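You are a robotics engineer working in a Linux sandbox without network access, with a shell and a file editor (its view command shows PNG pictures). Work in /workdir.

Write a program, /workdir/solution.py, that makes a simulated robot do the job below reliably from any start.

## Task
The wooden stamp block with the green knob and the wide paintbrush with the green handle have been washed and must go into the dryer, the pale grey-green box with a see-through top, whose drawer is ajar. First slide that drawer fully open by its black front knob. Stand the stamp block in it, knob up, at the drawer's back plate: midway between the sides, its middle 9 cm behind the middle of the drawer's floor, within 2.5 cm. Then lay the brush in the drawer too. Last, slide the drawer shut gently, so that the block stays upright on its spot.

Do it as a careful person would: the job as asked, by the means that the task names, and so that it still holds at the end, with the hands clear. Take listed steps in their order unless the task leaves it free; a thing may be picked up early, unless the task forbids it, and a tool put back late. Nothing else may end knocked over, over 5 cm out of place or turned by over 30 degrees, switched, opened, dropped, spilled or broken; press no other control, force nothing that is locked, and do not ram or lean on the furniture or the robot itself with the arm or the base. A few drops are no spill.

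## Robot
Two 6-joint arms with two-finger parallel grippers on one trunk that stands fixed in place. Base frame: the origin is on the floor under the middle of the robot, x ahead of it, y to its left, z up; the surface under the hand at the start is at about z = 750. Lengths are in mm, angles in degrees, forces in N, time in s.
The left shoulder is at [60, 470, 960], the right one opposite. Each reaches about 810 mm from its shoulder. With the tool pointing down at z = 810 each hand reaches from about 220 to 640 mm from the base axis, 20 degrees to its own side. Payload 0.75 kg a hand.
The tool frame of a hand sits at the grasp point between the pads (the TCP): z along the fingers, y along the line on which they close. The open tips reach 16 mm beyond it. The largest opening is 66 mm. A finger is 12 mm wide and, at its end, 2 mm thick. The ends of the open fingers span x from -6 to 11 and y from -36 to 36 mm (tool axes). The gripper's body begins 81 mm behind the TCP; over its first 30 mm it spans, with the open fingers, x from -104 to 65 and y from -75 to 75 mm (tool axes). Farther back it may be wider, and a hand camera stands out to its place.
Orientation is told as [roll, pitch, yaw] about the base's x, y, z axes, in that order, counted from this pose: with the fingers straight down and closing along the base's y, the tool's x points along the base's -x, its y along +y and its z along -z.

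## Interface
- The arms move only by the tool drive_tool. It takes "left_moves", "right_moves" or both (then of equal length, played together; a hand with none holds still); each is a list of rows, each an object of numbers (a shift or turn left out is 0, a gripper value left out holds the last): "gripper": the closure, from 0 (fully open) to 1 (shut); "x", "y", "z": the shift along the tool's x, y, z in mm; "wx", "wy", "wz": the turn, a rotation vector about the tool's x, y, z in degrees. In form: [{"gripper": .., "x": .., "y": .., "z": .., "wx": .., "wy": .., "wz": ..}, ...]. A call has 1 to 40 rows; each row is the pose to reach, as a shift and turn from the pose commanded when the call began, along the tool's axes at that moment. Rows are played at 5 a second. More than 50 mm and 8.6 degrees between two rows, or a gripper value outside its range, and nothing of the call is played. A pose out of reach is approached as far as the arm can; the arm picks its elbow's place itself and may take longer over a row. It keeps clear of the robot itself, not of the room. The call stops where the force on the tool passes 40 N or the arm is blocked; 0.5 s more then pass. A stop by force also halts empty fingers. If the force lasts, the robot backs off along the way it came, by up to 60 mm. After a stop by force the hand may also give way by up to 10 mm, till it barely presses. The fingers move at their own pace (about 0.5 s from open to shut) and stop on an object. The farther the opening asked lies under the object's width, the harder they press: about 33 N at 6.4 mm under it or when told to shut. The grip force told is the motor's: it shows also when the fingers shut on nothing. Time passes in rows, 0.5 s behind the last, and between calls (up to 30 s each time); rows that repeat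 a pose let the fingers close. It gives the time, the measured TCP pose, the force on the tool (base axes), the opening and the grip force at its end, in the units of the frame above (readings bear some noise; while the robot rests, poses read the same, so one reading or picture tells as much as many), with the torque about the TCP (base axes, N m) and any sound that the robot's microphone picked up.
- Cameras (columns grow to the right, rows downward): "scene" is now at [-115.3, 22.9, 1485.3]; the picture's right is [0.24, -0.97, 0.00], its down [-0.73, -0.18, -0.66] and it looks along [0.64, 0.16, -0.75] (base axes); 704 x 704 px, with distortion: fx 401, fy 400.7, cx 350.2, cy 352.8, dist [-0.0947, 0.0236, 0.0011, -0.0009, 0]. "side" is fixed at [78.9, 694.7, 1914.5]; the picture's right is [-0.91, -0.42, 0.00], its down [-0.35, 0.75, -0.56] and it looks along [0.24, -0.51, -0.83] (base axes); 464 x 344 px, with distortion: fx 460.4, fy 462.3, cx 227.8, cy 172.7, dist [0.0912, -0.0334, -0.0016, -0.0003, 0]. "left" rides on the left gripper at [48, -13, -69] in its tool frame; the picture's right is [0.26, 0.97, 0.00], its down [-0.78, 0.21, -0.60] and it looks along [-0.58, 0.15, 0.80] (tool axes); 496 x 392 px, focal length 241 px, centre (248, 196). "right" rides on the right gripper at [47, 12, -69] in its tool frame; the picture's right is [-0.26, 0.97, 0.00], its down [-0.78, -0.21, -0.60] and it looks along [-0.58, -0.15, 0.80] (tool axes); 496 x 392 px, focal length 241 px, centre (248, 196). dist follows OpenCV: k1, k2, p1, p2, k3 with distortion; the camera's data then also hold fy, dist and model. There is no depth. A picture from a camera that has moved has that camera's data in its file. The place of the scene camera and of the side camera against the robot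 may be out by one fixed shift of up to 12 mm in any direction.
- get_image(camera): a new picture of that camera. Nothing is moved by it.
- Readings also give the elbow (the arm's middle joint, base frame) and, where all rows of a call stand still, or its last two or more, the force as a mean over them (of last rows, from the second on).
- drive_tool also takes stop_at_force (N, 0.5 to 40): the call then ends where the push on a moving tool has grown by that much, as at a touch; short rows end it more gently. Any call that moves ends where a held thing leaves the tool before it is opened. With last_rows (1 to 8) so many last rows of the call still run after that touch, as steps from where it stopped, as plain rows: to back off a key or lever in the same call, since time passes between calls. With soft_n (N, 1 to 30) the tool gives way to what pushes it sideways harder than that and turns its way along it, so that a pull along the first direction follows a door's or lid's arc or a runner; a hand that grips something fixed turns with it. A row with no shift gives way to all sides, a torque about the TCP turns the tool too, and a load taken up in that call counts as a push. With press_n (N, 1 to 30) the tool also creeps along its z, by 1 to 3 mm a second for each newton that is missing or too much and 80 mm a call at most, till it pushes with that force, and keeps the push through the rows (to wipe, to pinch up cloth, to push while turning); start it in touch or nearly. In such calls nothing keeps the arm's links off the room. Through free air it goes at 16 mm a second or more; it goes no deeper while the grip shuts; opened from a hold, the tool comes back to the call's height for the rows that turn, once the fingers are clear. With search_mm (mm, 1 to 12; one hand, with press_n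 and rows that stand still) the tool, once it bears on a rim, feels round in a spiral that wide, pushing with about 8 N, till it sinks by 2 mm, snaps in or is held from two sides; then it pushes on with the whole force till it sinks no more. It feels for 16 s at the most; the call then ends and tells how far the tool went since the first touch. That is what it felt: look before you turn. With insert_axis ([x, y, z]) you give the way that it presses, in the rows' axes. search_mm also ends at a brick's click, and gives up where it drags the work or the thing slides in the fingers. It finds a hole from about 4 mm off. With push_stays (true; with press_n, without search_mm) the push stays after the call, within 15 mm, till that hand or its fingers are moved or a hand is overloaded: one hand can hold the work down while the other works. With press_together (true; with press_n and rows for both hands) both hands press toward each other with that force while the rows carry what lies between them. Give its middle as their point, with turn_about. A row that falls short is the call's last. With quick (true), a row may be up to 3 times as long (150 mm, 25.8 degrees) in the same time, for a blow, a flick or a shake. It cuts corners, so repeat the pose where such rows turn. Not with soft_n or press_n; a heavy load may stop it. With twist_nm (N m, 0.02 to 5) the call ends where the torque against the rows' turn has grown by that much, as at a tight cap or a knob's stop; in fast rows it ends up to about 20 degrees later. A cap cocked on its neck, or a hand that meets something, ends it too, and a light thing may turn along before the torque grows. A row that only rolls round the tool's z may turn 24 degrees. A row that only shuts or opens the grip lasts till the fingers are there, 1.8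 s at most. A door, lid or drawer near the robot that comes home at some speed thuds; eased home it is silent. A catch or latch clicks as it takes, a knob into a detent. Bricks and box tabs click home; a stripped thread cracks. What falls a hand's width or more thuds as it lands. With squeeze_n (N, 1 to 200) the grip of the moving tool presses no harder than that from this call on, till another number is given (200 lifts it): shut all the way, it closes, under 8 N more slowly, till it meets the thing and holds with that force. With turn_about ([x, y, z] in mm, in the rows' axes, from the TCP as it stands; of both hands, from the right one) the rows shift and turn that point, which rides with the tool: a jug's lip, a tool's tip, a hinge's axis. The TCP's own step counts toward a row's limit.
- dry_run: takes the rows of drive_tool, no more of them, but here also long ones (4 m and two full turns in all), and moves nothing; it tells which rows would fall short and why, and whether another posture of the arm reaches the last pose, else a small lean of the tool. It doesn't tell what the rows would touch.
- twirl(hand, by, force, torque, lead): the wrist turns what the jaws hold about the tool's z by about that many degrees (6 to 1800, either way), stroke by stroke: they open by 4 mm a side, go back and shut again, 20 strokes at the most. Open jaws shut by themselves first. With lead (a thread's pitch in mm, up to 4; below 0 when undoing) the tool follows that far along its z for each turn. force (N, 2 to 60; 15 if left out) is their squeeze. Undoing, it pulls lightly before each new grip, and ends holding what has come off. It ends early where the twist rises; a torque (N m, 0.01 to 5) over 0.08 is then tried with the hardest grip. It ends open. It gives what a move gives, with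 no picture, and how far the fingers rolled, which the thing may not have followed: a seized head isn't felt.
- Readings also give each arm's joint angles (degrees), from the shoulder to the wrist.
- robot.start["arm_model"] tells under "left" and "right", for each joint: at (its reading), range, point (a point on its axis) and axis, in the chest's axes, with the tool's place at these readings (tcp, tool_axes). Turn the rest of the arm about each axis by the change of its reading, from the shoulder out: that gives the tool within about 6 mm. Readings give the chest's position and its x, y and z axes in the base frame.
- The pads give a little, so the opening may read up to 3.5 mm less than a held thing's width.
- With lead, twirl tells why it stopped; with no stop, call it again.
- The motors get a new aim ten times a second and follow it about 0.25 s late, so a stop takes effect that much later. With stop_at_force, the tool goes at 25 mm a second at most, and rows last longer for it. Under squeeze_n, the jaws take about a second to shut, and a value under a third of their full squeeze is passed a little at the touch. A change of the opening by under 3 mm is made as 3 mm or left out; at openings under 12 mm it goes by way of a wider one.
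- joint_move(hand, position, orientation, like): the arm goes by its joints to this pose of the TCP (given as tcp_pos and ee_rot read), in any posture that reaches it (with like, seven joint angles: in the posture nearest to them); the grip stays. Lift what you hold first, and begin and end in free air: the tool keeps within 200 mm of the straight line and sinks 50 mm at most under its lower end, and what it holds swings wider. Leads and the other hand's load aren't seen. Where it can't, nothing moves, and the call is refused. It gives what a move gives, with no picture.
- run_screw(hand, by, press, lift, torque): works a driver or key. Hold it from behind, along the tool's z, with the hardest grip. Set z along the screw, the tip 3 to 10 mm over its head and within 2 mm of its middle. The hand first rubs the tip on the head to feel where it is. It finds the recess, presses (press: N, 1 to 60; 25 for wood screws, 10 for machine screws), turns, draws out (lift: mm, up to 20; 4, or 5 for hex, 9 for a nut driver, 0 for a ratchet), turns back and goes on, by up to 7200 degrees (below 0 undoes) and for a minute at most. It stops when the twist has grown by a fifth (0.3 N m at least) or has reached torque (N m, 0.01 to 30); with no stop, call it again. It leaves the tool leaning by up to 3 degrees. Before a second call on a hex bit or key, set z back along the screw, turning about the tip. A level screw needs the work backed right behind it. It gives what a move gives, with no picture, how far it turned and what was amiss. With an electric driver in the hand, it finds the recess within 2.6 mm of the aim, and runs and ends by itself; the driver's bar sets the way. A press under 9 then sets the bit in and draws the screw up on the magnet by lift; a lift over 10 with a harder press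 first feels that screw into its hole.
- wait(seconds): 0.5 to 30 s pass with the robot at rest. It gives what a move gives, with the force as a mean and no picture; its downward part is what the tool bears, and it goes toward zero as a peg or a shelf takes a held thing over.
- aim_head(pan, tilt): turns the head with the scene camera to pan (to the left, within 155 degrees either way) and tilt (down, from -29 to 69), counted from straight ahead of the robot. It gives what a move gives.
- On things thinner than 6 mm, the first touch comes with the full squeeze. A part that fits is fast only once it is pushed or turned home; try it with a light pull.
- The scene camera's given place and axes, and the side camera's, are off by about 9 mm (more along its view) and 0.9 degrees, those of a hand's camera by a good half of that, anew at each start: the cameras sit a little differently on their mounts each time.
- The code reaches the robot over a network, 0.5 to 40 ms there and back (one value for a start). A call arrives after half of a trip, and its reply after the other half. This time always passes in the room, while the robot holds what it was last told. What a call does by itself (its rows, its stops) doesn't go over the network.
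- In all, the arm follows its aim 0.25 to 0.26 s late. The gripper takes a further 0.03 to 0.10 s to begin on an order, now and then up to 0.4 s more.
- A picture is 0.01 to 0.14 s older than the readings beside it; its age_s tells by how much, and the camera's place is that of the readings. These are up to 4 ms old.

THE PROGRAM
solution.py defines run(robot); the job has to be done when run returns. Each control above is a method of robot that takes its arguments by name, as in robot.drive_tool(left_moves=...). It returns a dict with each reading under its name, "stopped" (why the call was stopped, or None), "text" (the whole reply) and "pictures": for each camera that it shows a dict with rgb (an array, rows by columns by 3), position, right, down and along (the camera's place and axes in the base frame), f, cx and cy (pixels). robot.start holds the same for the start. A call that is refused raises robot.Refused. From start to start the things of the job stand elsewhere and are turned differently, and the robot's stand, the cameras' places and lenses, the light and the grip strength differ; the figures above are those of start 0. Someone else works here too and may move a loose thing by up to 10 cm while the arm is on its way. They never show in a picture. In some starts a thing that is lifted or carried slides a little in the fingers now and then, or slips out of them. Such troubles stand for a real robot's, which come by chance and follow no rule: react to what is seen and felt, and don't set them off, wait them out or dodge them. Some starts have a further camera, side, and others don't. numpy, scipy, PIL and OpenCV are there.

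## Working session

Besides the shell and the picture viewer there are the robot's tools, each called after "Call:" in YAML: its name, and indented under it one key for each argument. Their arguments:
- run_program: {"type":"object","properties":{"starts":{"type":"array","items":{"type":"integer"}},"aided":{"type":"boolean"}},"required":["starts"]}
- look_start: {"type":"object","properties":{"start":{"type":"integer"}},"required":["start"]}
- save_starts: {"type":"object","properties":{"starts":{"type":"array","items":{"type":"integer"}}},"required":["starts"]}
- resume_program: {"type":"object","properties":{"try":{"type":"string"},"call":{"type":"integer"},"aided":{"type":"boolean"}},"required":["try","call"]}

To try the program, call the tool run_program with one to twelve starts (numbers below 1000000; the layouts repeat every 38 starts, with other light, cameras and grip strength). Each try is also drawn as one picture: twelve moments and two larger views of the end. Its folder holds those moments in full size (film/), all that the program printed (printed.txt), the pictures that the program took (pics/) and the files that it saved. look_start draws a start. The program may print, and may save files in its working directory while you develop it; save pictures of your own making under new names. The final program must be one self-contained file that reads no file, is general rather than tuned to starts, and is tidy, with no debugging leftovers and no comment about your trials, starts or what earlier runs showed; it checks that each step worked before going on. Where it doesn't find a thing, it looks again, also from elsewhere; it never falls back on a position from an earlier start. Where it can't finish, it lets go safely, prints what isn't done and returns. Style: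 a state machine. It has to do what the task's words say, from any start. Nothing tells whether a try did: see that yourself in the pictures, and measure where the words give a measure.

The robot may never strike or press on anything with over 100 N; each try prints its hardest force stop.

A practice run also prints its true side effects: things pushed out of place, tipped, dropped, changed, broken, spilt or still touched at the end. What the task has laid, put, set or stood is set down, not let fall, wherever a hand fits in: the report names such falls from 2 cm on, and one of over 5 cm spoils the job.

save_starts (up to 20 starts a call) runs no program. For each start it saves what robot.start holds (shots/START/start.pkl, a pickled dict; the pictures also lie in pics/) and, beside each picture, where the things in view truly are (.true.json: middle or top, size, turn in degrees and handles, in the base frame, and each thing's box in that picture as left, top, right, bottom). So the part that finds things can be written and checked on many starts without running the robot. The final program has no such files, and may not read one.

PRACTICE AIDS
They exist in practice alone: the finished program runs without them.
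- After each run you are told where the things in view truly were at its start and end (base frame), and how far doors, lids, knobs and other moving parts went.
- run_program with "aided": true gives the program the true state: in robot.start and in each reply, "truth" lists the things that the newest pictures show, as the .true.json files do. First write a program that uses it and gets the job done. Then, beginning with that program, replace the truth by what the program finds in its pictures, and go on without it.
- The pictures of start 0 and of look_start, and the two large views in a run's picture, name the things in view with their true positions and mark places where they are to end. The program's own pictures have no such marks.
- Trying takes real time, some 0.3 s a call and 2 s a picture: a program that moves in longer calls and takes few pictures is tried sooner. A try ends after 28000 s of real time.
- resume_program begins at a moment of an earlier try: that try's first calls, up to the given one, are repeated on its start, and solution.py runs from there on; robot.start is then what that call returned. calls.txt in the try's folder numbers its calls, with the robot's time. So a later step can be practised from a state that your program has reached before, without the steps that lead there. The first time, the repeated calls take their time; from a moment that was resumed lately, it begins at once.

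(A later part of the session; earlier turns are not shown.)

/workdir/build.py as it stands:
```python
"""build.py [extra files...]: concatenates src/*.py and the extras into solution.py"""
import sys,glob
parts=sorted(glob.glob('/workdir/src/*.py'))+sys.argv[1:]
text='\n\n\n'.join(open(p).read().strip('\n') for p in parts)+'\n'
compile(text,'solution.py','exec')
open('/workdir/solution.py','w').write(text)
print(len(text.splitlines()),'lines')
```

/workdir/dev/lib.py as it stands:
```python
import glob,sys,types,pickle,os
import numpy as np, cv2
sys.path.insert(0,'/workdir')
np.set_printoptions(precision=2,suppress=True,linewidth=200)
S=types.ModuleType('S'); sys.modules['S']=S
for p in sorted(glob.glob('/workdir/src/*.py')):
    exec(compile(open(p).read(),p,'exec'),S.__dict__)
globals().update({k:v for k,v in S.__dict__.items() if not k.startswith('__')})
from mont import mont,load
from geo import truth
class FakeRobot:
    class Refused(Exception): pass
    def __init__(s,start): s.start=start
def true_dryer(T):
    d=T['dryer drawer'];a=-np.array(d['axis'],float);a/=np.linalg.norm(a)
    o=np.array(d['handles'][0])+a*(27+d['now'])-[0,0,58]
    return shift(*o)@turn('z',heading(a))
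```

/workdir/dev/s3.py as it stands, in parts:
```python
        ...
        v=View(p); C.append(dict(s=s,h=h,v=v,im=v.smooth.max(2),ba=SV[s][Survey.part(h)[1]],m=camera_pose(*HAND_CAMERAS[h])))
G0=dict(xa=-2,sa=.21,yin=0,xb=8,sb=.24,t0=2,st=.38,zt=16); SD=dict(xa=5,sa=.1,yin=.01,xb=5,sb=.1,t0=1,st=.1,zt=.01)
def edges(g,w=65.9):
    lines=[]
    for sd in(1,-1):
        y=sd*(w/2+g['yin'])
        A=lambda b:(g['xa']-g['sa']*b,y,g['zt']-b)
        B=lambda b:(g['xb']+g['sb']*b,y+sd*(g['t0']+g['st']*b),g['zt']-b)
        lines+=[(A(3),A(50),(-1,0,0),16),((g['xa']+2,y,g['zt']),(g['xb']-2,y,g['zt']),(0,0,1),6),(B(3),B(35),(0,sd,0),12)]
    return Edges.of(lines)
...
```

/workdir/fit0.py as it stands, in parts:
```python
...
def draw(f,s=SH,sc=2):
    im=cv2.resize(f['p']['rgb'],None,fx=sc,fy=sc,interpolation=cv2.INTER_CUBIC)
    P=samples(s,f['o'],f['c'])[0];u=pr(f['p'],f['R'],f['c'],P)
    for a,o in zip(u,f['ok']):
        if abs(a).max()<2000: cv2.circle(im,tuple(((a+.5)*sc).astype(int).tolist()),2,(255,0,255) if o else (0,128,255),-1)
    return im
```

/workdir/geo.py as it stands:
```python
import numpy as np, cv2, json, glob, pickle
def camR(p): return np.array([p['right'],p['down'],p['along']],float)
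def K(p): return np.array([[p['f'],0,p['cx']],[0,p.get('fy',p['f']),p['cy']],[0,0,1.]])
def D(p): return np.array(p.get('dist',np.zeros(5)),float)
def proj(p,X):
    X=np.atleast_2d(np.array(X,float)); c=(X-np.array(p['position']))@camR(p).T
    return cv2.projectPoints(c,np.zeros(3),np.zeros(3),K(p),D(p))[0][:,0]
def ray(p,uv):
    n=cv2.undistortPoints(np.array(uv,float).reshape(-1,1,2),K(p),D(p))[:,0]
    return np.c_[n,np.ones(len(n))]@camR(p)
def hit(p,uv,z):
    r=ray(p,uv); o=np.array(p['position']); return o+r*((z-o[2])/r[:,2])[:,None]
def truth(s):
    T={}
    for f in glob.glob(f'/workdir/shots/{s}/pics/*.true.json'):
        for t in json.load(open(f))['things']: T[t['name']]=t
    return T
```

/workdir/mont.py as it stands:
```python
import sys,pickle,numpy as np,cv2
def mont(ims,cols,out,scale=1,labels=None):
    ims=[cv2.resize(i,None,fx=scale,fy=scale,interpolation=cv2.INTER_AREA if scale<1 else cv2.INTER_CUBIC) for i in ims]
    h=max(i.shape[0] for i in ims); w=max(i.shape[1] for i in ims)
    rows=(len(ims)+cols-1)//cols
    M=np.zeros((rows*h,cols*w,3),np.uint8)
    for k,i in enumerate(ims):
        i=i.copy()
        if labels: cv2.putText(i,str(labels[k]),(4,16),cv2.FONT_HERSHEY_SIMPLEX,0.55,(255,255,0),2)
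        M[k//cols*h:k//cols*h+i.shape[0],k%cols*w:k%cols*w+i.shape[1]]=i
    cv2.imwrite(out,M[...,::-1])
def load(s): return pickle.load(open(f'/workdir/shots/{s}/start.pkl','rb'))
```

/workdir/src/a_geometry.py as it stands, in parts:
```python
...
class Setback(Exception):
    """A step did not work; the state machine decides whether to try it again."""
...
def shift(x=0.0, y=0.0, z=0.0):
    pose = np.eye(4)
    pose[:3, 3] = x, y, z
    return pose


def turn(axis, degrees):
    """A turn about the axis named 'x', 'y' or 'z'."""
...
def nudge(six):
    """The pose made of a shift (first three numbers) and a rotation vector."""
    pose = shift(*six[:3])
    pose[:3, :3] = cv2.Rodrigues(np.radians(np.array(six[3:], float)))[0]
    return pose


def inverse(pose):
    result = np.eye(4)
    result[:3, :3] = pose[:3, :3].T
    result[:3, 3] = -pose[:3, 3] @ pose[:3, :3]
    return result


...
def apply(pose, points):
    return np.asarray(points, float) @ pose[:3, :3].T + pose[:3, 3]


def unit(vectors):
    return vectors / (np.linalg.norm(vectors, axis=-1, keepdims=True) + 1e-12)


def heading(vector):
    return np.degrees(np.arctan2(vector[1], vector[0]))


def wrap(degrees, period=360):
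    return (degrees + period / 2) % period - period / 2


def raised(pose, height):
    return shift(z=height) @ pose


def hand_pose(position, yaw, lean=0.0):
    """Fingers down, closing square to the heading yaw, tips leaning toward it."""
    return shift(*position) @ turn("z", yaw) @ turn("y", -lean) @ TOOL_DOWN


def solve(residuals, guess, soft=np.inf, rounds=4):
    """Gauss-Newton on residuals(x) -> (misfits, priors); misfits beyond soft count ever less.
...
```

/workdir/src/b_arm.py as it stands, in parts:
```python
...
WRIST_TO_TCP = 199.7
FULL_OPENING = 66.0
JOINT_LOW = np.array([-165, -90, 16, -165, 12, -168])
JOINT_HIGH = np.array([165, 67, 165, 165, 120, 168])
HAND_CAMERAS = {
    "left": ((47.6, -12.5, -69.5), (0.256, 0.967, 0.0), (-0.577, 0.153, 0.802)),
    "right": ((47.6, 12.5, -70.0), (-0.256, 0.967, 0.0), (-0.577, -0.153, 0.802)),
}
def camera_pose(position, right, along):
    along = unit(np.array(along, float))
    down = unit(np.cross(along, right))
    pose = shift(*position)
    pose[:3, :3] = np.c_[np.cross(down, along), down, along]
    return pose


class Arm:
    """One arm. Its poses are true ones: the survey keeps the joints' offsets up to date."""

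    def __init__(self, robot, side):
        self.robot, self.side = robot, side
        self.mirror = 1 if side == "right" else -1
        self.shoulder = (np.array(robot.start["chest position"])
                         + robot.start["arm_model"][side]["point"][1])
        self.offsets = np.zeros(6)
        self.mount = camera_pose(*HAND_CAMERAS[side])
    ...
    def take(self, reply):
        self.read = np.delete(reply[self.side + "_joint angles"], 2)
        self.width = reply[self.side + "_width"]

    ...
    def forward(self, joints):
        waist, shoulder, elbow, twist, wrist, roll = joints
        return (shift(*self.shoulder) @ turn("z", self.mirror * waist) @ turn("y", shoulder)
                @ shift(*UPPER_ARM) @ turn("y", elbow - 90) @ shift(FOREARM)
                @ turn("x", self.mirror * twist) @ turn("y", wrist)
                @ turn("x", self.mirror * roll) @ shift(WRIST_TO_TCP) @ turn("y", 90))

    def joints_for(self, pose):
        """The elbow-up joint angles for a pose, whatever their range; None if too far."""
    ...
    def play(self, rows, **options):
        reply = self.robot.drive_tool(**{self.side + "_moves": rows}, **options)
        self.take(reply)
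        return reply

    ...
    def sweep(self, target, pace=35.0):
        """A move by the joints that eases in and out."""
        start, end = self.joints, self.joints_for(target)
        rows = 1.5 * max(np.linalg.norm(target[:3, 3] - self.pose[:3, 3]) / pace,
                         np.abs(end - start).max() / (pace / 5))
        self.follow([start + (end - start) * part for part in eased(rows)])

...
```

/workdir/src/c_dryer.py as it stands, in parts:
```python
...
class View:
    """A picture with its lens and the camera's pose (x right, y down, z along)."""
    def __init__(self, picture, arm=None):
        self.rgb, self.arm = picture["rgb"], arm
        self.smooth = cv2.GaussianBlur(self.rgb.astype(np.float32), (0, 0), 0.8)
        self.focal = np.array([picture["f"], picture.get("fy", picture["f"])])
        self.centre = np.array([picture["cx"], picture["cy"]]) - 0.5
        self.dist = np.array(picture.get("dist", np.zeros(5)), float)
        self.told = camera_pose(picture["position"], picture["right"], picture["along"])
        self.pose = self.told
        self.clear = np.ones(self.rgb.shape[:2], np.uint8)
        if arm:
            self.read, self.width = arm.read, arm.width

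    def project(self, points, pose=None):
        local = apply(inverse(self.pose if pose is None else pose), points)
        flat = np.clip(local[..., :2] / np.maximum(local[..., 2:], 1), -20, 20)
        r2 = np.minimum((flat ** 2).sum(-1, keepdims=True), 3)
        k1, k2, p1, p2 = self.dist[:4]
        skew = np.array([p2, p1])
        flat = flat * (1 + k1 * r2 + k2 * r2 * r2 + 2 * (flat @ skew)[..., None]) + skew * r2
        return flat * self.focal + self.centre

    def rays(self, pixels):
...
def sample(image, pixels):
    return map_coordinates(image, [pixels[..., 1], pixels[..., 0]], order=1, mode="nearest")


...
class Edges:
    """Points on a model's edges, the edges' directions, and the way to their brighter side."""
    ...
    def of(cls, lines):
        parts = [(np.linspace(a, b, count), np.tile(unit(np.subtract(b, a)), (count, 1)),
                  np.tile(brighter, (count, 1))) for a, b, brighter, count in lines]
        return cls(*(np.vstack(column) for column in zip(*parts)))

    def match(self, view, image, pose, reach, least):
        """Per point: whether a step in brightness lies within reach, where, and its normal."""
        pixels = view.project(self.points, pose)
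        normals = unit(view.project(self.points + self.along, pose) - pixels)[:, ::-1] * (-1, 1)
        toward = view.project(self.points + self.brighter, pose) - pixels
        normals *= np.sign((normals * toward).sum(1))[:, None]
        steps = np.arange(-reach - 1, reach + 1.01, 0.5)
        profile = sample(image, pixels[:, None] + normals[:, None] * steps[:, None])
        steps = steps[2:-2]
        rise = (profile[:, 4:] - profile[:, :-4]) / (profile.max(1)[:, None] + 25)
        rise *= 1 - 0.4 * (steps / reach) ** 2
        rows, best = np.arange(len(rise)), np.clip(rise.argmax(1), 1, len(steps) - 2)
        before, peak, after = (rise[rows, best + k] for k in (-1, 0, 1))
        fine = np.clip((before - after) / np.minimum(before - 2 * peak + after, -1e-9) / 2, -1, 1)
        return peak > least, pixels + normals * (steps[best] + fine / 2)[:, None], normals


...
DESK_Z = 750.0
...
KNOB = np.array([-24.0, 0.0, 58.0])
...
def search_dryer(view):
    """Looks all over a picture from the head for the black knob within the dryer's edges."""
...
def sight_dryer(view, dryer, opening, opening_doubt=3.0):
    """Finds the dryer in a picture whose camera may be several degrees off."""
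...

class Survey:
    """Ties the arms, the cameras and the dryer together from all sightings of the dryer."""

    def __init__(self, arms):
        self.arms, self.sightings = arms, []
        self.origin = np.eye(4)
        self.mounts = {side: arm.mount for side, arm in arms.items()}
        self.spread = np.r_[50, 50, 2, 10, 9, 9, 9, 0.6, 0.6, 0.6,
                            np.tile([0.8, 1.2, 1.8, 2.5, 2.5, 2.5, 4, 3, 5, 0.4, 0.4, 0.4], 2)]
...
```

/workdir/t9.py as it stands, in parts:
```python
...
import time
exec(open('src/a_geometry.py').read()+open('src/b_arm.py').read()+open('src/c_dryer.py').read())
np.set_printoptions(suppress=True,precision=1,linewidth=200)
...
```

View /workdir/v/a.png

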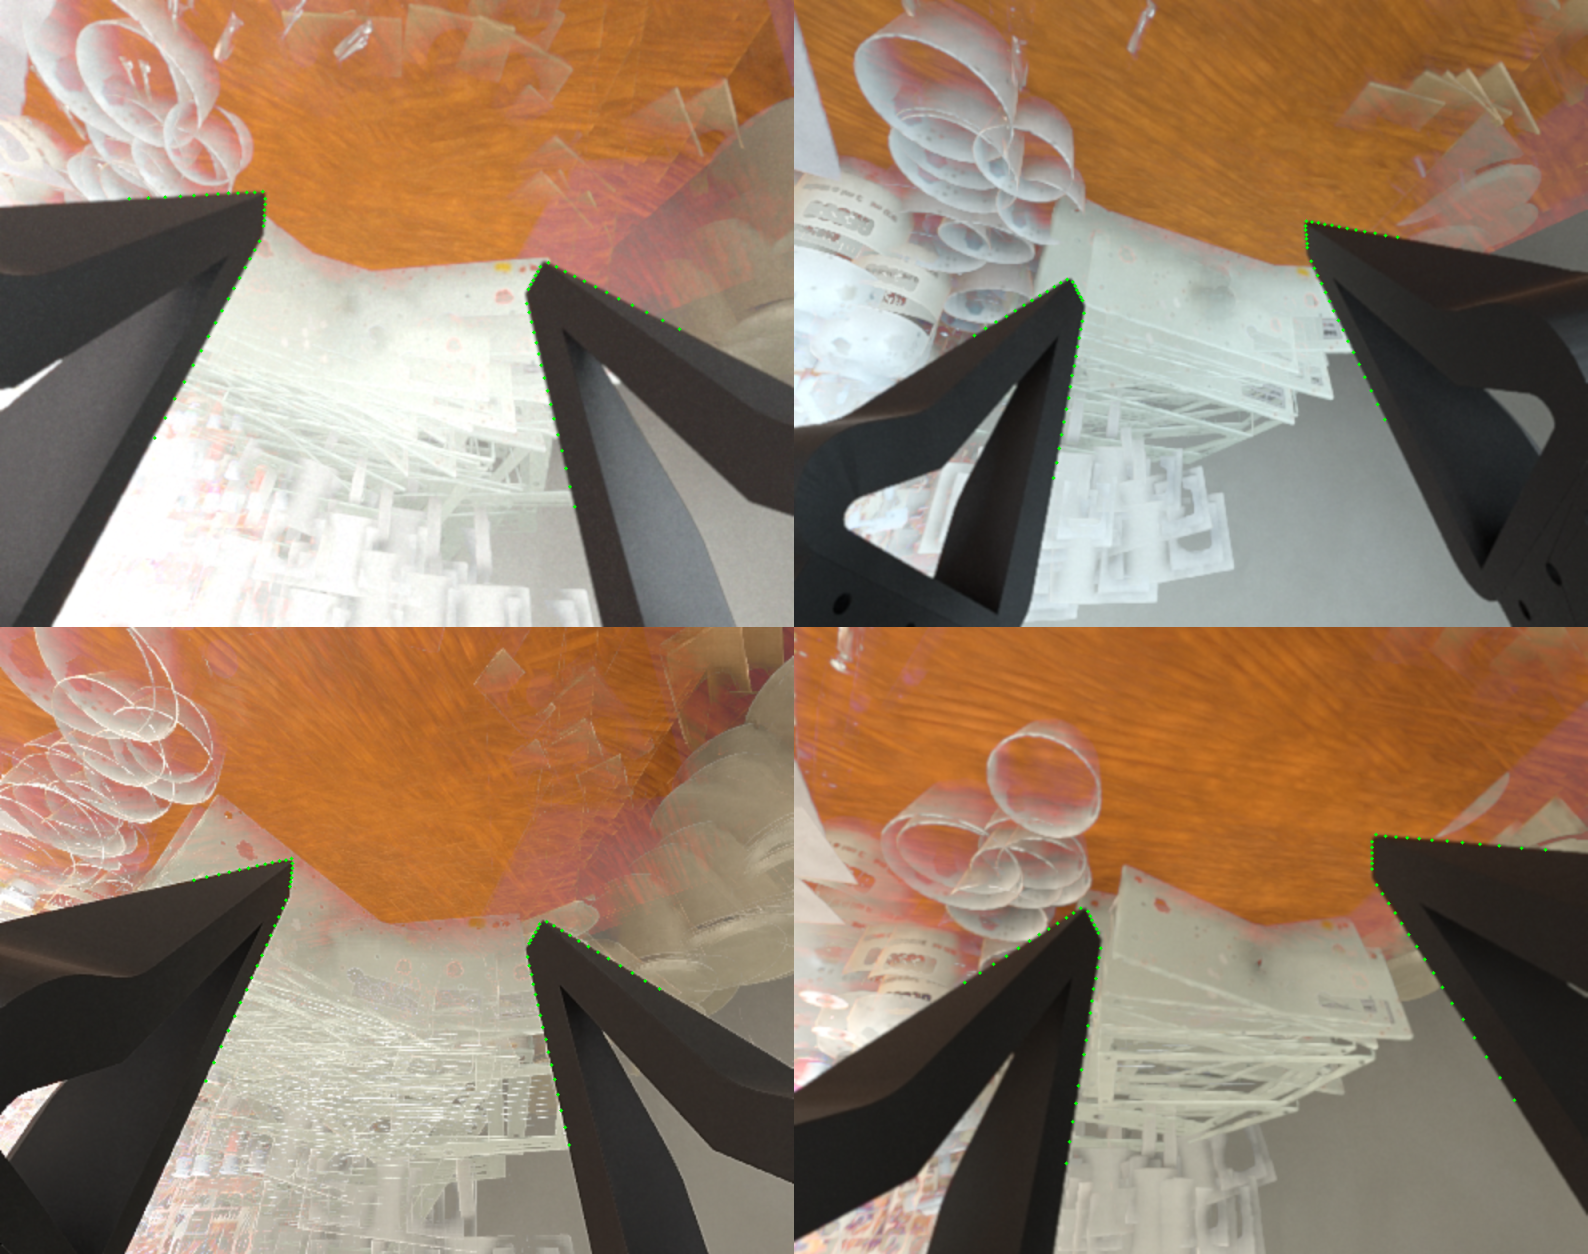

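```bash
cd /workdir/dev && python3 - <<'EOF'
s=open('s3.py').read()
s=s.replace("zt=16); SD","zt=16,sy=0,dz=0,dy=0); SD").replace("zt=.01)","zt=.01,sy=.1,dz=2,dy=1)").replace("yin=.01","yin=1")
s=s.replace("A=lambda b:(g['xa']-g['sa']*b,y,","A=lambda b:(g['xa']-g['sa']*b,y+sd*g['sy']*b,")
s=s.replace("((g['xa']+2,y,g['zt']),(g['xb']-2,y,g['zt'])","((g['xa']+2,y,g['zt']),(g['xb']-2,y+sd*g['dy'],g['zt']+g['dz'])")
open('s3.py','w').write(s)
EOF
python3 s3.py | tail -9
```

```text
3 544 0.14002382918646003 {'xa': -0.291, 'sa': 0.341, 'yin': -0.307, 'xb': 9.449, 'sb': 0.214, 't0': 1.729, 'st': 0.405, 'zt': 16.0, 'sy': 0.091, 'dz': 0.235, 'dy': 0.101}
0 left [-0.88 -0.04  4.88 -0.12 -0.25  0.16] ba [ 0.71 -1.06  4.98  0.05  0.11  0.06] d [-1.59  1.02 -0.1 ]
0 right [ -0.15  -3.26 -11.34  -0.33   0.1   -0.01] ba [ 0.23 -2.25 -6.42 -0.46  0.1  -0.04] d [-0.38 -1.01 -4.92]
6 left [-4.09 -6.43 -4.43  0.26 -0.25 -0.13] ba [-3.79 -4.49 -3.78  0.25 -0.12 -0.17] d [-0.29 -1.93 -0.66]
6 right [-8.59 -4.23  6.98  0.25 -0.25  0.43] ba [-5.06 -2.93  3.84  0.09  0.28  0.24] d [-3.52 -1.3   3.14]
16 left [ 0.52 -1.24  5.36  0.01  0.   -0.03] ba [-0.17 -0.87  4.37  0.1   0.02 -0.01] d [ 0.68 -0.37  1.  ]
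16 right [ 0.64  0.49 12.69 -0.42  0.07 -0.31] ba [-0.45 -1.2   7.95 -0.46 -0.04 -0.05] d [1.09 1.69 4.75]
36 left [ 1.61 -0.21  0.72 -0.12  0.27  0.37] ba [ 2.11 -0.76  0.32  0.11  0.23  0.12] d [-0.51  0.55  0.4 ]
36 right [ 1.77  0.75  1.73 -0.51 -0.3  -0.24] ba [ 1.81 -0.44  3.72 -0.62 -0.33 -0.31] d [-0.04  1.19 -2.  ]
```

```bash
cd /workdir && python3 - <<'EOF'
p='src/b_arm.py'
s=open(p).read()
s=s.replace('''class Arm:
    """One arm.''','''def finger_edges(width, backs):
    """Points so far behind the tips, by finger and by edge: inner back, inner front,
    outer front, outer back (the front is the camera's side)."""
    backs = np.array(backs, float)
    rear, front = -0.3 - 0.34 * backs, 9.45 + 0.214 * backs
    inner, outer = width / 2 - 0.3 + 0.09 * backs, width / 2 + 1.4 + 0.405 * backs
    return np.array([[np.c_[x, side * y, FINGER_TIP - backs]
                      for x, y in ((rear, inner), (front, inner), (front, outer), (rear, outer))]
                     for side in (1, -1)])


class Arm:
    """One arm.''')
s=s.replace("FULL_OPENING = 66.0\n","FINGER_TIP = 16.0\nFULL_OPENING = 66.0\n")
open(p,'w').write(s)
p='src/c_dryer.py'
s=open(p).read()
s=s.replace('''        if arm:
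            self.read, self.width = arm.read, arm.width
''','''        if arm:
            self.read, self.width = arm.read, arm.width

    def hide_fingers(self):
        for finger in finger_edges(self.width, (0, 35, 70, 95)):
            finger[2, 3] = finger[2, 2]
            outline = cv2.convexHull(self.project(finger.reshape(-1, 3), self.arm.mount)
                                     .round().astype(np.int32))
            cv2.fillConvexPoly(self.clear, outline, 0)
            cv2.polylines(self.clear, [outline], True, 0, 7)
''')
s=s.replace('''    def match(self, view, image, pose, reach, least):
        """Per point: whether a step in brightness lies within reach, where, and its normal."""
        pixels = view.project(self.points, pose)
        normals = unit(view.project(self.points + self.along, pose) - pixels)[:, ::-1] * (-1, 1)
        toward = view.project(self.points + self.brighter, pose) - pixels
        normals *= np.sign((normals * toward).sum(1))[:, None]
''','''    def draw(self, view, pose):
        """The points' pixels, and the edges' normals there, toward the brighter side."""
        pixels = view.project(self.points, pose)
        normals = unit(view.project(self.points + self.along, pose) - pixels)[:, ::-1] * (-1, 1)
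        toward = view.project(self.points + self.brighter, pose) - pixels
        return pixels, normals * np.sign((normals * toward).sum(1))[:, None]

    def match(self, view, image, pose, reach, least):
        """Per point: whether a step in brightness lies within reach, where, and its normal."""
        pixels, normals = self.draw(view, pose)
''')
i=s.index("class Survey:")
s=s[:i]+'''def fit_mount(views):
    """The hand camera's pose on the tool, from the open fingers: they stay dark in all views."""
    view, nominal = views[0], camera_pose(*HAND_CAMERAS[views[0].arm.side])
    brightest = np.max([other.smooth.max(2) for other in views], axis=0)
    lines = []
    for side, finger in zip((1, -1), finger_edges(view.width, (0, 3, 35, 50))):
        tip = np.linspace(finger[0, 0], finger[1, 0], 6)
        lines += [(finger[0, 1], finger[0, 3], (-1, 0, 0), 16), (tip[1], tip[4], UP, 6),
                  (finger[2, 1], finger[2, 2], (0, side, 0), 12)]
    edges = Edges.of(lines)

    def contrast(step):
        pixels, normals = edges.draw(view, nominal @ shift(*step))
        return np.log((sample(brightest, pixels + 5 * normals) + 20)
                      / (sample(brightest, pixels - 5 * normals) + 20)).mean()

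    x = np.r_[max(itertools.product(np.arange(-17.5, 18, 2.5), repeat=3), key=contrast), 0, 0, 0]
    for reach in (8, 5, 3):
        found, pixels, normals = edges.match(view, brightest, nominal @ nudge(x), reach, 0.1)

        def residuals(x):
            misses = view.project(edges.points, nominal @ nudge(x)) - pixels
            return 2 * (misses * normals).sum(1)[found], x / (8, 8, 8, 0.35, 0.35, 0.35)

        x, misfits, _ = solve(residuals, x, reach / 2)
    if (np.abs(misfits) < 1.5).sum() < 0.75 * len(found):
        raise Setback("the hand camera does not show its fingers clearly")
    return nominal @ nudge(x)


class Survey:
    """Ties the arms, the cameras and the dryer together from all sightings of the dryer.

    Its values: the dryer's place and yaw, the head camera's error, and per arm the joints'
    offsets and what is left of the hand camera's error.
    """

    ARM_PARTS = {"left": slice(10, 22), "right": slice(22, 34)}
    SPREAD = np.r_[50, 50, 1.5, 10, 9, 9, 9, 0.6, 0.6, 0.6,
                   np.tile([0.8, 0.8, 1.0, 2.5, 2.5, 2.5, 0.5, 0.5, 0.5, 0.25, 0.25, 0.25], 2)]

    def __init__(self, arms):
        self.arms, self.sightings = arms, []
        self.origin = np.eye(4)
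        self.values = np.zeros(len(self.SPREAD))

    def dryer(self, values=None):
        x, y, z, yaw = (self.values if values is None else values)[:4]
        return self.origin @ shift(x, y, z) @ turn("z", yaw)

    def camera(self, view, values=None):
        values = self.values if values is None else values
        if not view.arm:
            return view.told @ nudge(values[4:10])
        errors = values[self.ARM_PARTS[view.arm.side]]
        return view.arm.forward(view.read + errors[:6]) @ view.arm.mount @ nudge(errors[6:])

    def add(self, sighting):
        if not self.sightings:
            seen = sighting.view.pose @ inverse(sighting.pose)
            self.origin = shift(*seen[:2, 3], DESK_Z) @ turn("z", heading(seen[:3, 0]))
        self.sightings.append(sighting)

        def residuals(values):
            back = inverse(self.dryer(values))
            misfits = [s.weight @ gap(s.pose, back @ self.camera(s.view, values))
                       for s in self.sightings]
            return np.concatenate(misfits), values / self.SPREAD

        self.values = solve(residuals, solve(residuals, self.values, rounds=2)[0], 2.5, 2)[0]
        for side, arm in self.arms.items():
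            arm.offsets = self.values[self.ARM_PARTS[side]][:6]
'''
open(p,'w').write(s)
EOF
cat > dev/s1.py <<'EOF'
from lib import *
import time
for s in (0,6,16,36):
    st=load(s); L=pickle.load(open(f'/workdir/runs/004_start{s}/log.pkl','rb'))
    R=FakeRobot(st); arms={h:Arm(R,h) for h in('left','right')}
    sv=Survey(arms); D=true_dryer(truth(s))
    sv.add(search_dryer(View(st['pictures']['scene'])))
    for h,a in arms.items():
        V=[]
        for e in L:
            if e['cam']==h: a.take(e['state']); V.append(View(e['pic'],a))
        t=time.time(); a.mount=fit_mount(V[:4]); print(s,h,gap(camera_pose(*HAND_CAMERAS[h]),a.mount),'%.1fs'%(time.time()-t))
        hist=[];ops=[]
        for k,v in enumerate(V):
            v.hide_fingers(); v.pose=sv.camera(v); g=sight_dryer(v,sv.dryer(),50)
            if g: sv.add(g); ops.append(g.opening)
            hist.append(sv.values.copy())
        # error of tcp in dryer frame at the knob after k views against all views
        if h=='left':
            tgt=sv.dryer()@hand_pose(KNOB-(100,0,0),0,35); j=a.joints_for(tgt)
            if j is not None:
                rd=j-a.offsets
                print('   ',[ (k+1,((inverse(sv.dryer(hist[k]))@a.forward(rd+hist[k][10:16]))[:3,3]-(KNOB-(100,0,0))).round(1).tolist()) for k in (1,3,5,9)])
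        print('    dryer err',gap(D,sv.dryer())[[0,1,2,5]],'off',a.offsets,'rest',sv.values[sv.ARM_PARTS[h]][6:],'open',np.mean(ops).round(1),np.std(ops).round(1),len(ops))
v=V[0]; im=v.rgb.copy(); im[v.clear==0]//=2; im[v.clear==0]+=np.array([0,0,100],np.uint8); mont([im],1,'/workdir/v/a.png',1.5)
EOF
cd dev && time python3 s1.py
```

```text
0 left [-0.92 -0.03  4.82 -0.14 -0.23  0.17] 0.9s
    [(2, [0.2, -1.9, 0.5]), (4, [-0.5, -2.3, -0.3]), (6, [-0.5, -0.1, -0.8]), (10, [-0.5, -0.3, -0.8])]
    dryer err [  7.9  -10.17   0.98  -0.74] off [ 0.04  0.07 -0.59  2.71 -3.24  0.46] rest [-0.13  0.07  0.28  0.15  0.09  0.1 ] open 49.5 1.0 22
0 right [ -0.17  -3.05 -11.42  -0.22   0.1   -0.05] 0.8s
    dryer err [  6.85 -12.25   1.21  -0.94] off [ 0.11  0.15 -0.16 -3.7   0.61 -3.42] rest [-0.   -0.03  0.01 -0.28  0.05 -0.01] open 48.7 0.8 8
6 left [-4.07 -6.38 -4.74  0.18 -0.27 -0.1 ] 0.9s
    [(2, [-0.1, 3.4, -0.4]), (4, [-0.5, 1.3, -0.5]), (6, [-0.2, 0.8, -0.2]), (10, [-0.1, 0.4, -0.3])]
    dryer err [-1.86 -0.22  0.82 -0.1 ] off [ 0.02  0.02 -0.4  -0.1   0.48  3.76] rest [-0.14  0.11  0.3   0.02  0.02  0.02] open 49.4 0.5 22
6 right [-8.61 -4.13  6.81  0.29 -0.25  0.41] 1.0s
    dryer err [-2.39 -1.02  1.16 -0.21] off [-0.38 -0.05 -0.22  0.88  0.4  -0.89] rest [-0.05 -0.05  0.06 -0.08  0.11  0.08] open 48.5 0.8 8
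16 left [ 0.5  -1.15  5.11 -0.    0.02 -0.03] 0.9s
    [(2, [-0.2, -0.8, -0.1]), (4, [0.1, -0.0, 0.1]), (6, [0.1, 0.2, -0.9]), (10, [-0.0, 0.1, -0.9])]
    dryer err [ 0.22 -3.51  0.61 -0.32] off [-0.32 -0.14  0.03  1.43 -0.95  0.85] rest [ 0.   -0.09  0.02  0.08  0.02  0.  ] open 49.3 0.8 22
16 right [ 0.61  0.6  12.52 -0.38  0.08 -0.31] 0.9s
    dryer err [ 1.58 -1.11  0.93 -0.1 ] off [-0.26 -0.1  -0.    1.   -1.27 -0.81] rest [-0.04 -0.11 -0.05 -0.04  0.04  0.03] open 48.8 0.7 8
36 left [ 1.82 -0.15  0.29 -0.2   0.16  0.38] 1.1s
    [(2, [-0.3, -0.4, 0.4]), (4, [0.1, 0.4, 0.4]), (6, [0.0, 0.1, 0.3]), (10, [0.3, 0.3, -0.2])]
    dryer err [-9.35 -1.39  0.33 -0.77] off [ 0.05  0.28 -0.78  1.34  1.87  1.08] rest [0.01 0.03 0.12 0.19 0.02 0.  ] open 49.9 0.6 22
36 right [ 1.77  1.04  1.39 -0.38 -0.3  -0.25] 0.9s
    dryer err [-2.44  2.66  0.89 -0.02] off [-0.53  0.22 -0.29  2.3  -0.19 -1.3 ] rest [ 0.01 -0.06  0.12 -0.3  -0.06 -0.06] open 47.4 0.4 8
real	1m52.267s
user	1m51.169s
sys	0m0.233s
```

View /workdir/v/a.png

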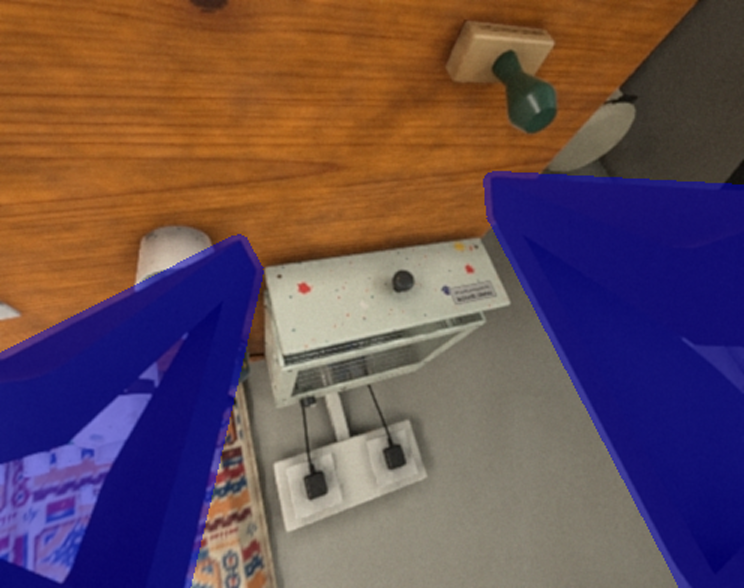

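```bash
cd /workdir && cat > src/e_room.py <<'EOF'
# ---------------------------------------------------------------- keeping clear

DECK_FRONT, DECK_LOW, DECK_TOP = 180.0, 790.0, 834.0
TRAY_FLOOR, TRAY_RIM, TRAY_HALF, TRAY_MIDDLE, TRAY_DEPTH = 15.0, 27.0, 122.0, 107.0, 212.0
CLUTTER_HEIGHT = 50.0
HAND_BOXES = (((-104, -75, -111), (65, 75, -81)), ((35, -35, -90), (65, 35, -55)),
              ((-50, -50, -235), (50, 50, -111)))


def box_points(low, high, step):
    axes = [np.linspace(a, b, 2 + int((b - a) / step)) for a, b in zip(low, high)]
    points = np.array(list(itertools.product(*axes)))
    return points[((points == low) | (points == high)).any(1)]


HAND_BODY = np.vstack([box_points(low, high, 26) for low, high in HAND_BOXES])


def hand_points(width):
    return np.vstack([finger_edges(width, np.arange(0, 98, 8)).reshape(-1, 3), HAND_BODY])


def clearance(points, boxes):
    """How far the nearest point lies outside the boxes, each (frame, low, high)."""
    least = np.inf
    for frame, low, high in boxes:
        local = apply(inverse(frame), points)
        outside = np.maximum(low - local, local - high)
        least = min(least, (np.linalg.norm(np.maximum(outside, 0), axis=1)
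                            + np.minimum(outside.max(1), 0)).min())
    return least


def fixed_boxes(dryer, opening):
    """The robot's deck, the dryer with its drawer, and the wall behind it."""
    front, back = PLATE_FRONT - opening, PLATE_BACK - opening
    return [(np.eye(4), (-500, -900, DECK_LOW), (DECK_FRONT, 900, DECK_TOP)),
            (dryer, (0, -HOUSING_HALF, 0), (HOUSING_DEPTH, HOUSING_HALF, HOUSING_TOP)),
            (dryer, (WINDOW_BACK, -2000, 0), (2000, 2000, 2000)),
            (dryer, (front, -PLATE_HALF, 0), (back, PLATE_HALF, PLATE_TOP)),
            (dryer, (back, TRAY_HALF, 0), (1, PLATE_HALF, TRAY_RIM)),
            (dryer, (back, -PLATE_HALF, 0), (1, -TRAY_HALF, TRAY_RIM))]


def strain(arm, pose):
    """A cost that grows as the arm nears full stretch or a joint's end; inf out of reach."""
    spare = arm.spare(pose)
    if spare < 2:
        return np.inf
    span = np.linalg.norm(apply(pose, (0, 0, -WRIST_TO_TCP)) - arm.shoulder)
    return max(0, span - 530) ** 2 / 300 + max(0, 14 - spare) ** 2 / 20


def aimed(arm, target, distance, yaw, lean, spin=0.0):
    """The hand's pose whose camera sees the target from that far, just past the fingertips."""
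    pose = hand_pose((0, 0, 0), yaw, lean) @ turn("z", spin)
    return shift(*(target - apply(pose @ arm.mount, unit(np.array([0, -0.36, 1])) * distance))) @ pose
EOF
cat > dev/log.py <<'EOF'
import pickle
LOG = []
_View = View.__init__


def _logged(self, picture, arm=None):
    _View(self, picture, arm)
    LOG.append(dict(pic=picture, view=self))


View.__init__ = _logged


def save_log(survey, **more):
    out = []
    for e in LOG:
        v = e["view"]
        out.append(dict(pic={k: x for k, x in e["pic"].items()}, side=v.arm and v.arm.side,
                        read=getattr(v, "read", None), width=getattr(v, "width", None),
                        mount=v.arm and v.arm.mount, pose=survey.camera(v), tag=getattr(v, "tag", ""),
                        truth=getattr(v, "truth", None)))
    pickle.dump(dict(views=out, values=survey.values, dryer=survey.dryer(), **more), open("log.pkl", "wb"))
EOF
cat > dev/probe1.py <<'EOF'
def run(robot):
    np.set_printoptions(precision=1, suppress=True, linewidth=200)
    arms = {h: Arm(robot, h) for h in ("left", "right")}
    sv = Survey(arms)
    def snap(arm, tag=""):
        name = arm.side if arm else "scene"
        r = robot.get_image(camera=name)
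        v = View(r["pictures"][name], arm); v.tag = tag; v.truth = r.get("truth"); v.pose = sv.camera(v)
        return v
    def go(arm, p):
        arm.sweep(p); e = gap(p, arm.pose); print("err", (arm.pose[:3, 3] - p[:3, 3]), e[3:], "lag", arm.read - arm.aim)
    for h, a in arms.items():
        go(a, hand_pose((260, -a.mirror * 520, 1060), 0))
    sv.add(search_dryer(snap(None, "park")))
    L = arms["left"]
    D = sv.dryer(); yaw = heading(D[:3, 0]); knob = apply(D, KNOB - (50, 0, 0))
    c = [aimed(L, knob, d, yaw + y, l, s) for d in (290, 370) for y in (0, -35, 35) for l in (25, 10, 40) for s in (0, -20, 20)]
    c = [p for p in c if strain(L, p) < 2 and clearance(apply(p, hand_points(66)), fixed_boxes(D, 50)) > 50]
    ch = [c[0]]
    while len(ch) < 5:
        ch.append(max(c, key=lambda p: min(np.linalg.norm(L.joints_for(p) - L.joints_for(q)) for q in ch)))
    V = []
    for p in ch:
        go(L, p); V.append(snap(L, "tour"))
    L.mount = fit_mount(V)
    for v in V:
        v.hide_fingers(); v.pose = sv.camera(v); g = sight_dryer(v, sv.dryer(), 50)
        if g: sv.add(g)
    print(len(c), len(sv.sightings), L.offsets)
    T = {t["name"]: t for t in robot.start["truth"]}
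    d = T["dryer drawer"]; a = -np.array(d["axis"], float); a /= np.linalg.norm(a)
    true = shift(*(np.array(d["handles"][0]) + a * 77 - (0, 0, 58))) @ turn("z", heading(a))
    M = sv.dryer() @ inverse(true); D = sv.dryer()
    st = apply(M, T["rubber stamp"]["centre"]); br = apply(M, T["wide brush"]["centre"])
    boxes = fixed_boxes(D, 50) + [(shift(*st), (-35, -35, -40), (35, 35, 35)), (np.eye(4), (-2000, -2000, 0), (2000, 2000, 750))]
    def views(tag, tgt, specs):
        for d, y, l in specs:
            p = aimed(L, tgt, d, y, l)
            cl = clearance(apply(p, hand_points(66)), boxes)
            if strain(L, p) < 8 and cl > 12:
                up = raised(L.pose, max(0, 900 - L.pose[2, 3])); L.sweep(up)
                L.sweep(raised(p, max(0, 900 - p[2, 3]))); go(L, p); snap(L, tag)
            else: print("skip", tag, d, y, l, strain(L, p), cl)
    views("stamp", st, [(150, 0, 20), (220, 0, 0), (150, -50, 45), (160, -90, 40), (150, -30, -15), (140, -45, 55)])
    by = T["wide brush"]["yaw"]
    views("brush", br, [(170, wrap(by + 60, 180) - 60, 0), (170, wrap(by + 150, 180) - 60, 15), (125, wrap(by + 150, 180) - 60, 25), (240, -50, 10)])
    views("knob", apply(D, KNOB - (50, 0, 0)), [(150, 0, 30), (135, -30, 20), (160, -20, 5)])
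    p = hand_pose((380, 250, 1000), 0); go(L, p)
    r = L.play([dict(x=-45 * k) for k in range(1, 10)]); print(r["text"]); print({k: v for k, v in r.items() if k not in ("text", "truth", "pictures")})
    try:
        r = robot.joint_move(hand="left", position=[380, 250, 1000], orientation=[0, 0, 0]); print(r["text"]); L.take(r)
        print(L.read - L.joints_for(p))
        for k in range(2):
            r = L.play([dict(z=30), dict(z=0)]); print(r["left_tcp_pos"], r["left_ee_rot"])
        r = robot.joint_move(hand="left", position=[381, 251, 1001], orientation=[0, 0, 0]); print(r["left_tcp_pos"], r["left_ee_rot"], r["time"])
    except robot.Refused as e: print("refused", e)
    save_log(sv, M=M)
EOF
python3 build.py dev/log.py dev/probe1.py
```

```text
695 lines
```

Call:
run_program:
  starts: [0]
  aided: true

```text
start 0: the program ran to its end; ended at 102 s after 59 calls; force stops 0; side effects: none; picture: runs/005_start0/film.png
truly, at the start (base frame, mm): dryer drawer middle [637.0, 185.0, 782.0], slid to 50.0 (shut 0.0, open 205.0); rubber stamp middle [325.0, 196.0, 783.0], turned -90.0 degrees; dryer tray top [682.0, 185.0, 765.0], turned -90.0 degrees; wide brush middle [318.0, 2.0, 756.0], turned -2.0 degrees; gesso cup middle [520.0, -20.0, 771.0], turned -90.0 degrees; gesso pump middle [659.0, -115.0, 923.0], slid to -0.0 (shut 0.0, open 13.0); mixing cup middle [620.0, -15.0, 771.0], turned -90.0 degrees; practice canvas board middle [535.0, -245.0, 752.0], turned -86.0 degrees; gesso bottle middle [670.0, -115.0, 820.0], turned -90.0 degrees
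truly, at the end (base frame, mm): dryer drawer middle [637.0, 185.0, 782.0], slid to 50.0 (shut 0.0, open 205.0); rubber stamp middle [325.0, 196.0, 783.0], turned -90.0 degrees; dryer tray top [682.0, 185.0, 765.0], turned -90.0 degrees; wide brush middle [318.0, 2.0, 756.0], turned -2.0 degrees; paint rag middle [292.0, -605.0, 751.0], its own corners [[200.0, -539.0, 751.0], [230.0, -697.0, 753.0], [384.0, -672.0, 753.0], [359.0, -514.0, 751.0]], 100% lying open; gesso cup middle [520.0, -20.0, 771.0], turned -90.0 degrees; wheel head middle [535.0, -430.0, 789.0], turned to -0.0 degrees (shut 0.0, open 360.0); half-done ring painting middle [490.0, -635.0, 752.0], turned -96.0 degrees; mixing cup middle [620.0, -15.0, 771.0], turned -90.0 degrees; banding wheel middle [535.0, -430.0, 765.0], turned -90.0 degrees
truly, parts that move: dryer drawer slides from 0 (shut) to 205 (open) mm: 50 at the start, 50 to 50 on the way, 50 at the end; gesso pump slides from 0 (shut) to 13 (open) mm: -0 at the start, -0 to -0 on the way, -0 at the end; wheel head turns from 0 (shut) to 360 (open) degrees: -0 at the start, -0 to -0 on the way, -0 at the end; mixer power button slides from 0 (shut) to 2 (open) mm: -0 at the start, -0 to -0 on the way, -0 at the end; mixer cup slides from 0 (shut) to 4 (open) mm: -0 at the start, -0 to -0 on the way, -0 at the end; dryer dial turns from 0 (shut) to 180 (open) degrees: 0 at the start, 0 to 0 on the way, 0 at the end; dryer fan turns from 0 (shut) to 360 (open) degrees: 0 at the start, 0 to 0 on the way, 0 at the end; mixer counterweight turns from 0 (shut) to 360 (open) degrees: 0 at the start, 0 to 0 on the way, 0 at the end
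t_joint angles: [23.0, 55.0, 0.0, 13.0, -3.0, 115.4, 21.4]
left_elbow: [317.9, 361.1, 1082.9]
left hand out of reach, approached as far as the arm can: row 5 (row 5: the arm is stretched; short by 30.0 mm and 0.0 degrees)
right_tcp_pos: [256.8, -521.2, 1057.5]
right_ee_rot: [1.4, -0.9, -0.1]
right_ft_force: [1.9, -0.1, -0.5]
right_torque: [-0.01, -0.02, -0.03]
right_width: 65.9
right_grip_force: 0.1
right_joint angles: [-16.1, -29.9, 0.0, 118.5, 1.5, 91.0, -16.0]
right_elbow: [-34.0, -442.8, 1250.2]
left joints allow a turn about the tool's z of: [190.0, -150.0]
chest position: [0.0, 0.0, 960.0]
chest axes: [[1.0, 0.0, 0.0], [0.0, 1.0, 0.0], [0.0, 0.0, 1.0]]
head pan, tilt: [14.0, 48.7]
{'stopped': None, 'time': 97.4, 'left_tcp_pos': [566.4, 265.1, 996.4], 'left_ee_rot': [3.8, 2.0, -0.3], 'left_ft_force': [-2.2, -0.1, 1.2], 'left_torque': [0.07, 0.37, 0.05], 'left_width': 65.9, 'left_grip_force': 0.1, 'left_joint angles': [23.0, 55.0, 0.0, 13.0, -3.0, 115.4, 21.4], 'left_elbow': [317.9, 361.1, 1082.9], 'left hand out of reach, approached as far as the arm can': 'row 5 (row 5: the arm is stretched; short by 30.0 mm and 0.0 degrees)', 'right_tcp_pos': [256.8, -521.2, 1057.5], 'right_ee_rot': [1.4, -0.9, -0.1], 'right_ft_force': [1.9, -0.1, -0.5], 'right_torque': [-0.01, -0.02, -0.03], 'right_width': 65.9, 'right_grip_force': 0.1, 'right_joint angles': [-16.1, -29.9, 0.0, 118.5, 1.5, 91.0, -16.0], 'right_elbow': [-34.0, -442.8, 1250.2], "left joints allow a turn about the tool's z of": [190.0, -150.0], 'chest position': [0.0, 0.0, 960.0], 'chest axes': [[1.0, 0.0, 0.0], [0.0, 1.0, 0.0], [0.0, 0.0, 1.0]], 'head pan, tilt': [14.0, 48.7]}
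time: 99.7
left_tcp_pos: [378.6, 253.1, 982.5]
left_ee_rot: [1.7, 2.4, -0.1]
left_ft_force: [6.7, -3.1, -2.6]
left_torque: [0.26, 0.23, -0.06]
left_width: 65.9
left_grip_force: 0.0
left_joint angles: [34.2, 8.5, 0.0, 94.2, 0.0, 80.3, 34.1]
left_elbow: [145.1, 411.9, 1247.9]
right_tcp_pos: [256.8, -521.2, 1057.5]
right_ee_rot: [1.4, -0.9, -0.1]
right_ft_force: [0.6, -0.7, -0.2]
right_torque: [-0.02, 0.03, -0.02]
right_width: 65.9
right_grip_force: 0.1
right_joint angles: [-16.1, -29.9, 0.0, 118.5, 1.5, 91.0, -16.0]
right_elbow: [-34.0, -442.8, 1250.2]
chest position: [0.0, 0.0, 960.0]
chest axes: [[1.0, 0.0, 0.0], [0.0, 1.0, 0.0], [0.0, 0.0, 1.0]]
head pan, tilt: [14.0, 48.7]
[-0.3  2.1  0.7 -0.   0.2 -0.4]
[377.8, 252.6, 981.0] [1.4, 2.1, -0.1]
[377.7, 253.0, 981.7] [1.4, 2.1, -0.1]
[379.4, 251.7, 985.4] [1.2, 1.8, -0.2] 102.2
```

```bash
cd /workdir; head -32 runs/005_start0/printed.txt; cd dev; cat > s4.py <<'EOF'
from lib import *
G=pickle.load(open(sys.argv[1]+'/log.pkl','rb'))
V=[(i,v) for i,v in enumerate(G['views']) if len(sys.argv)<3 or v['tag'] in sys.argv[2:]]
mont([v['pic']['rgb'] for i,v in V],4,'/workdir/v/a.png',0.9,[f"{i} {v['tag']}" for i,v in V])
EOF
python3 s4.py ../runs/005_start0 stamp brush knob
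```

```text
err [ 0.7 -2.1 -1. ] [ 0.8 -0.   0. ] lag [-0.   0.9 -0.4  0.7  0.3  0. ]
err [-1.6 -1.1 -3.5] [-1.4 -0.2 -0. ] lag [-1.6  0.6  0.3  1.4 -0.1 -1.6]
err [0.3 1.1 1.5] [-0.   0.  -0.2] lag [-0.3 -0.6  0.4  0.2  0.6 -0.2]
err [-0.1 -0.2  0.2] [ 0.1 -0.1 -0.2] lag [ 0.1  0.8 -0.4  0.3  0.4 -0. ]
err [0.3 0.3 0.1] [-0.2 -0.4  0.1] lag [-0.2 -0.8  0.9  0.2 -0.7 -0.3]
err [ 1.8 -3.   0.1] [ 0.3 -0.1  0. ] lag [-0.1  0.2 -0.6  0.1  0.4 -0.5]
err [-0.5  0.1  0.2] [-0.1  0.1 -0.1] lag [ 0.3  0.8 -0.5 -0.6  0.5  0.8]
34 6 [-0.1  0.2 -0.6  2.9 -3.2  0.2]
err [0.6 0.4 2.7] [ 0.1 -0.4 -0.3] lag [ 0.2 -0.9 -0.4 -0.3  0.5  0.4]
err [-0.  -0.8 -0.6] [-0.   0.1  0. ] lag [ 0.3 -0.5  0.1 -0.3 -0.1  0.3]
skip stamp 150 -50 45 inf 16.95563833213714
err [ 0.7 -0.8  2.1] [-0.1  0.1  0.5] lag [ 0.3 -0.8 -0.6 -0.5  0.4  0.5]
err [-0.1 -0.7  2. ] [-0.2 -0.2 -0.1] lag [ 0.  -0.7 -0.5 -0.3  0.5  0.5]
skip stamp 140 -45 55 inf -8.161195432967759
err [ 1.4 -0.9  0.2] [ 0.  -0.4  0. ] lag [-0.1 -0.3 -0.8 -0.5  0.3  0.3]
err [ 2.3 -0.4  1. ] [-0.3  0.2  0.3] lag [-0.  -0.3 -1.  -0.7  0.7  0.3]
err [ 3.1  1.4 -1.7] [-0.5  0.4  0.1] lag [-0.2 -0.2 -0.7 -1.1  0.2  0.8]
err [ 1.4 -0.4  0.8] [-0.4 -0.2 -0.3] lag [-0.2  2.  -0.7 -0.7  0.3  0.3]
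err [ 0.7 -1.   0.4] [-0.1  0.2  0. ] lag [ 0.2 -0.2 -1.1  0.5  0.9 -0.6]
skip knob 135 -30 20 0.0 8.251982309784855
err [ 1.4  0.2 -0.7] [-0.1  0.1 -0. ] lag [-0.2  0.  -1.2  0.1  0.7 -0.2]
err [ 0.3 -0.4 -0.4] [0.1 0.3 0.1] lag [-0.3  1.5 -0.7  0.1  0.1 -0.4]
time: 97.4
left_tcp_pos: [566.4, 265.1, 996.4]
left_ee_rot: [3.8, 2.0, -0.3]
left_ft_force: [-2.2, -0.1, 1.2]
left_torque: [0.07, 0.37, 0.05]
left_width: 65.9
left_grip_force: 0.1
left_joint angles: [23.0, 55.0, 0.0, 13.0, -3.0, 115.4, 21.4]
left_elbow: [317.9, 361.1, 1082.9]
left hand out of reach, approached as far as the arm can: row 5 (row 5: the arm is stretched; short by 30.0 mm and 0.0 degrees)
```

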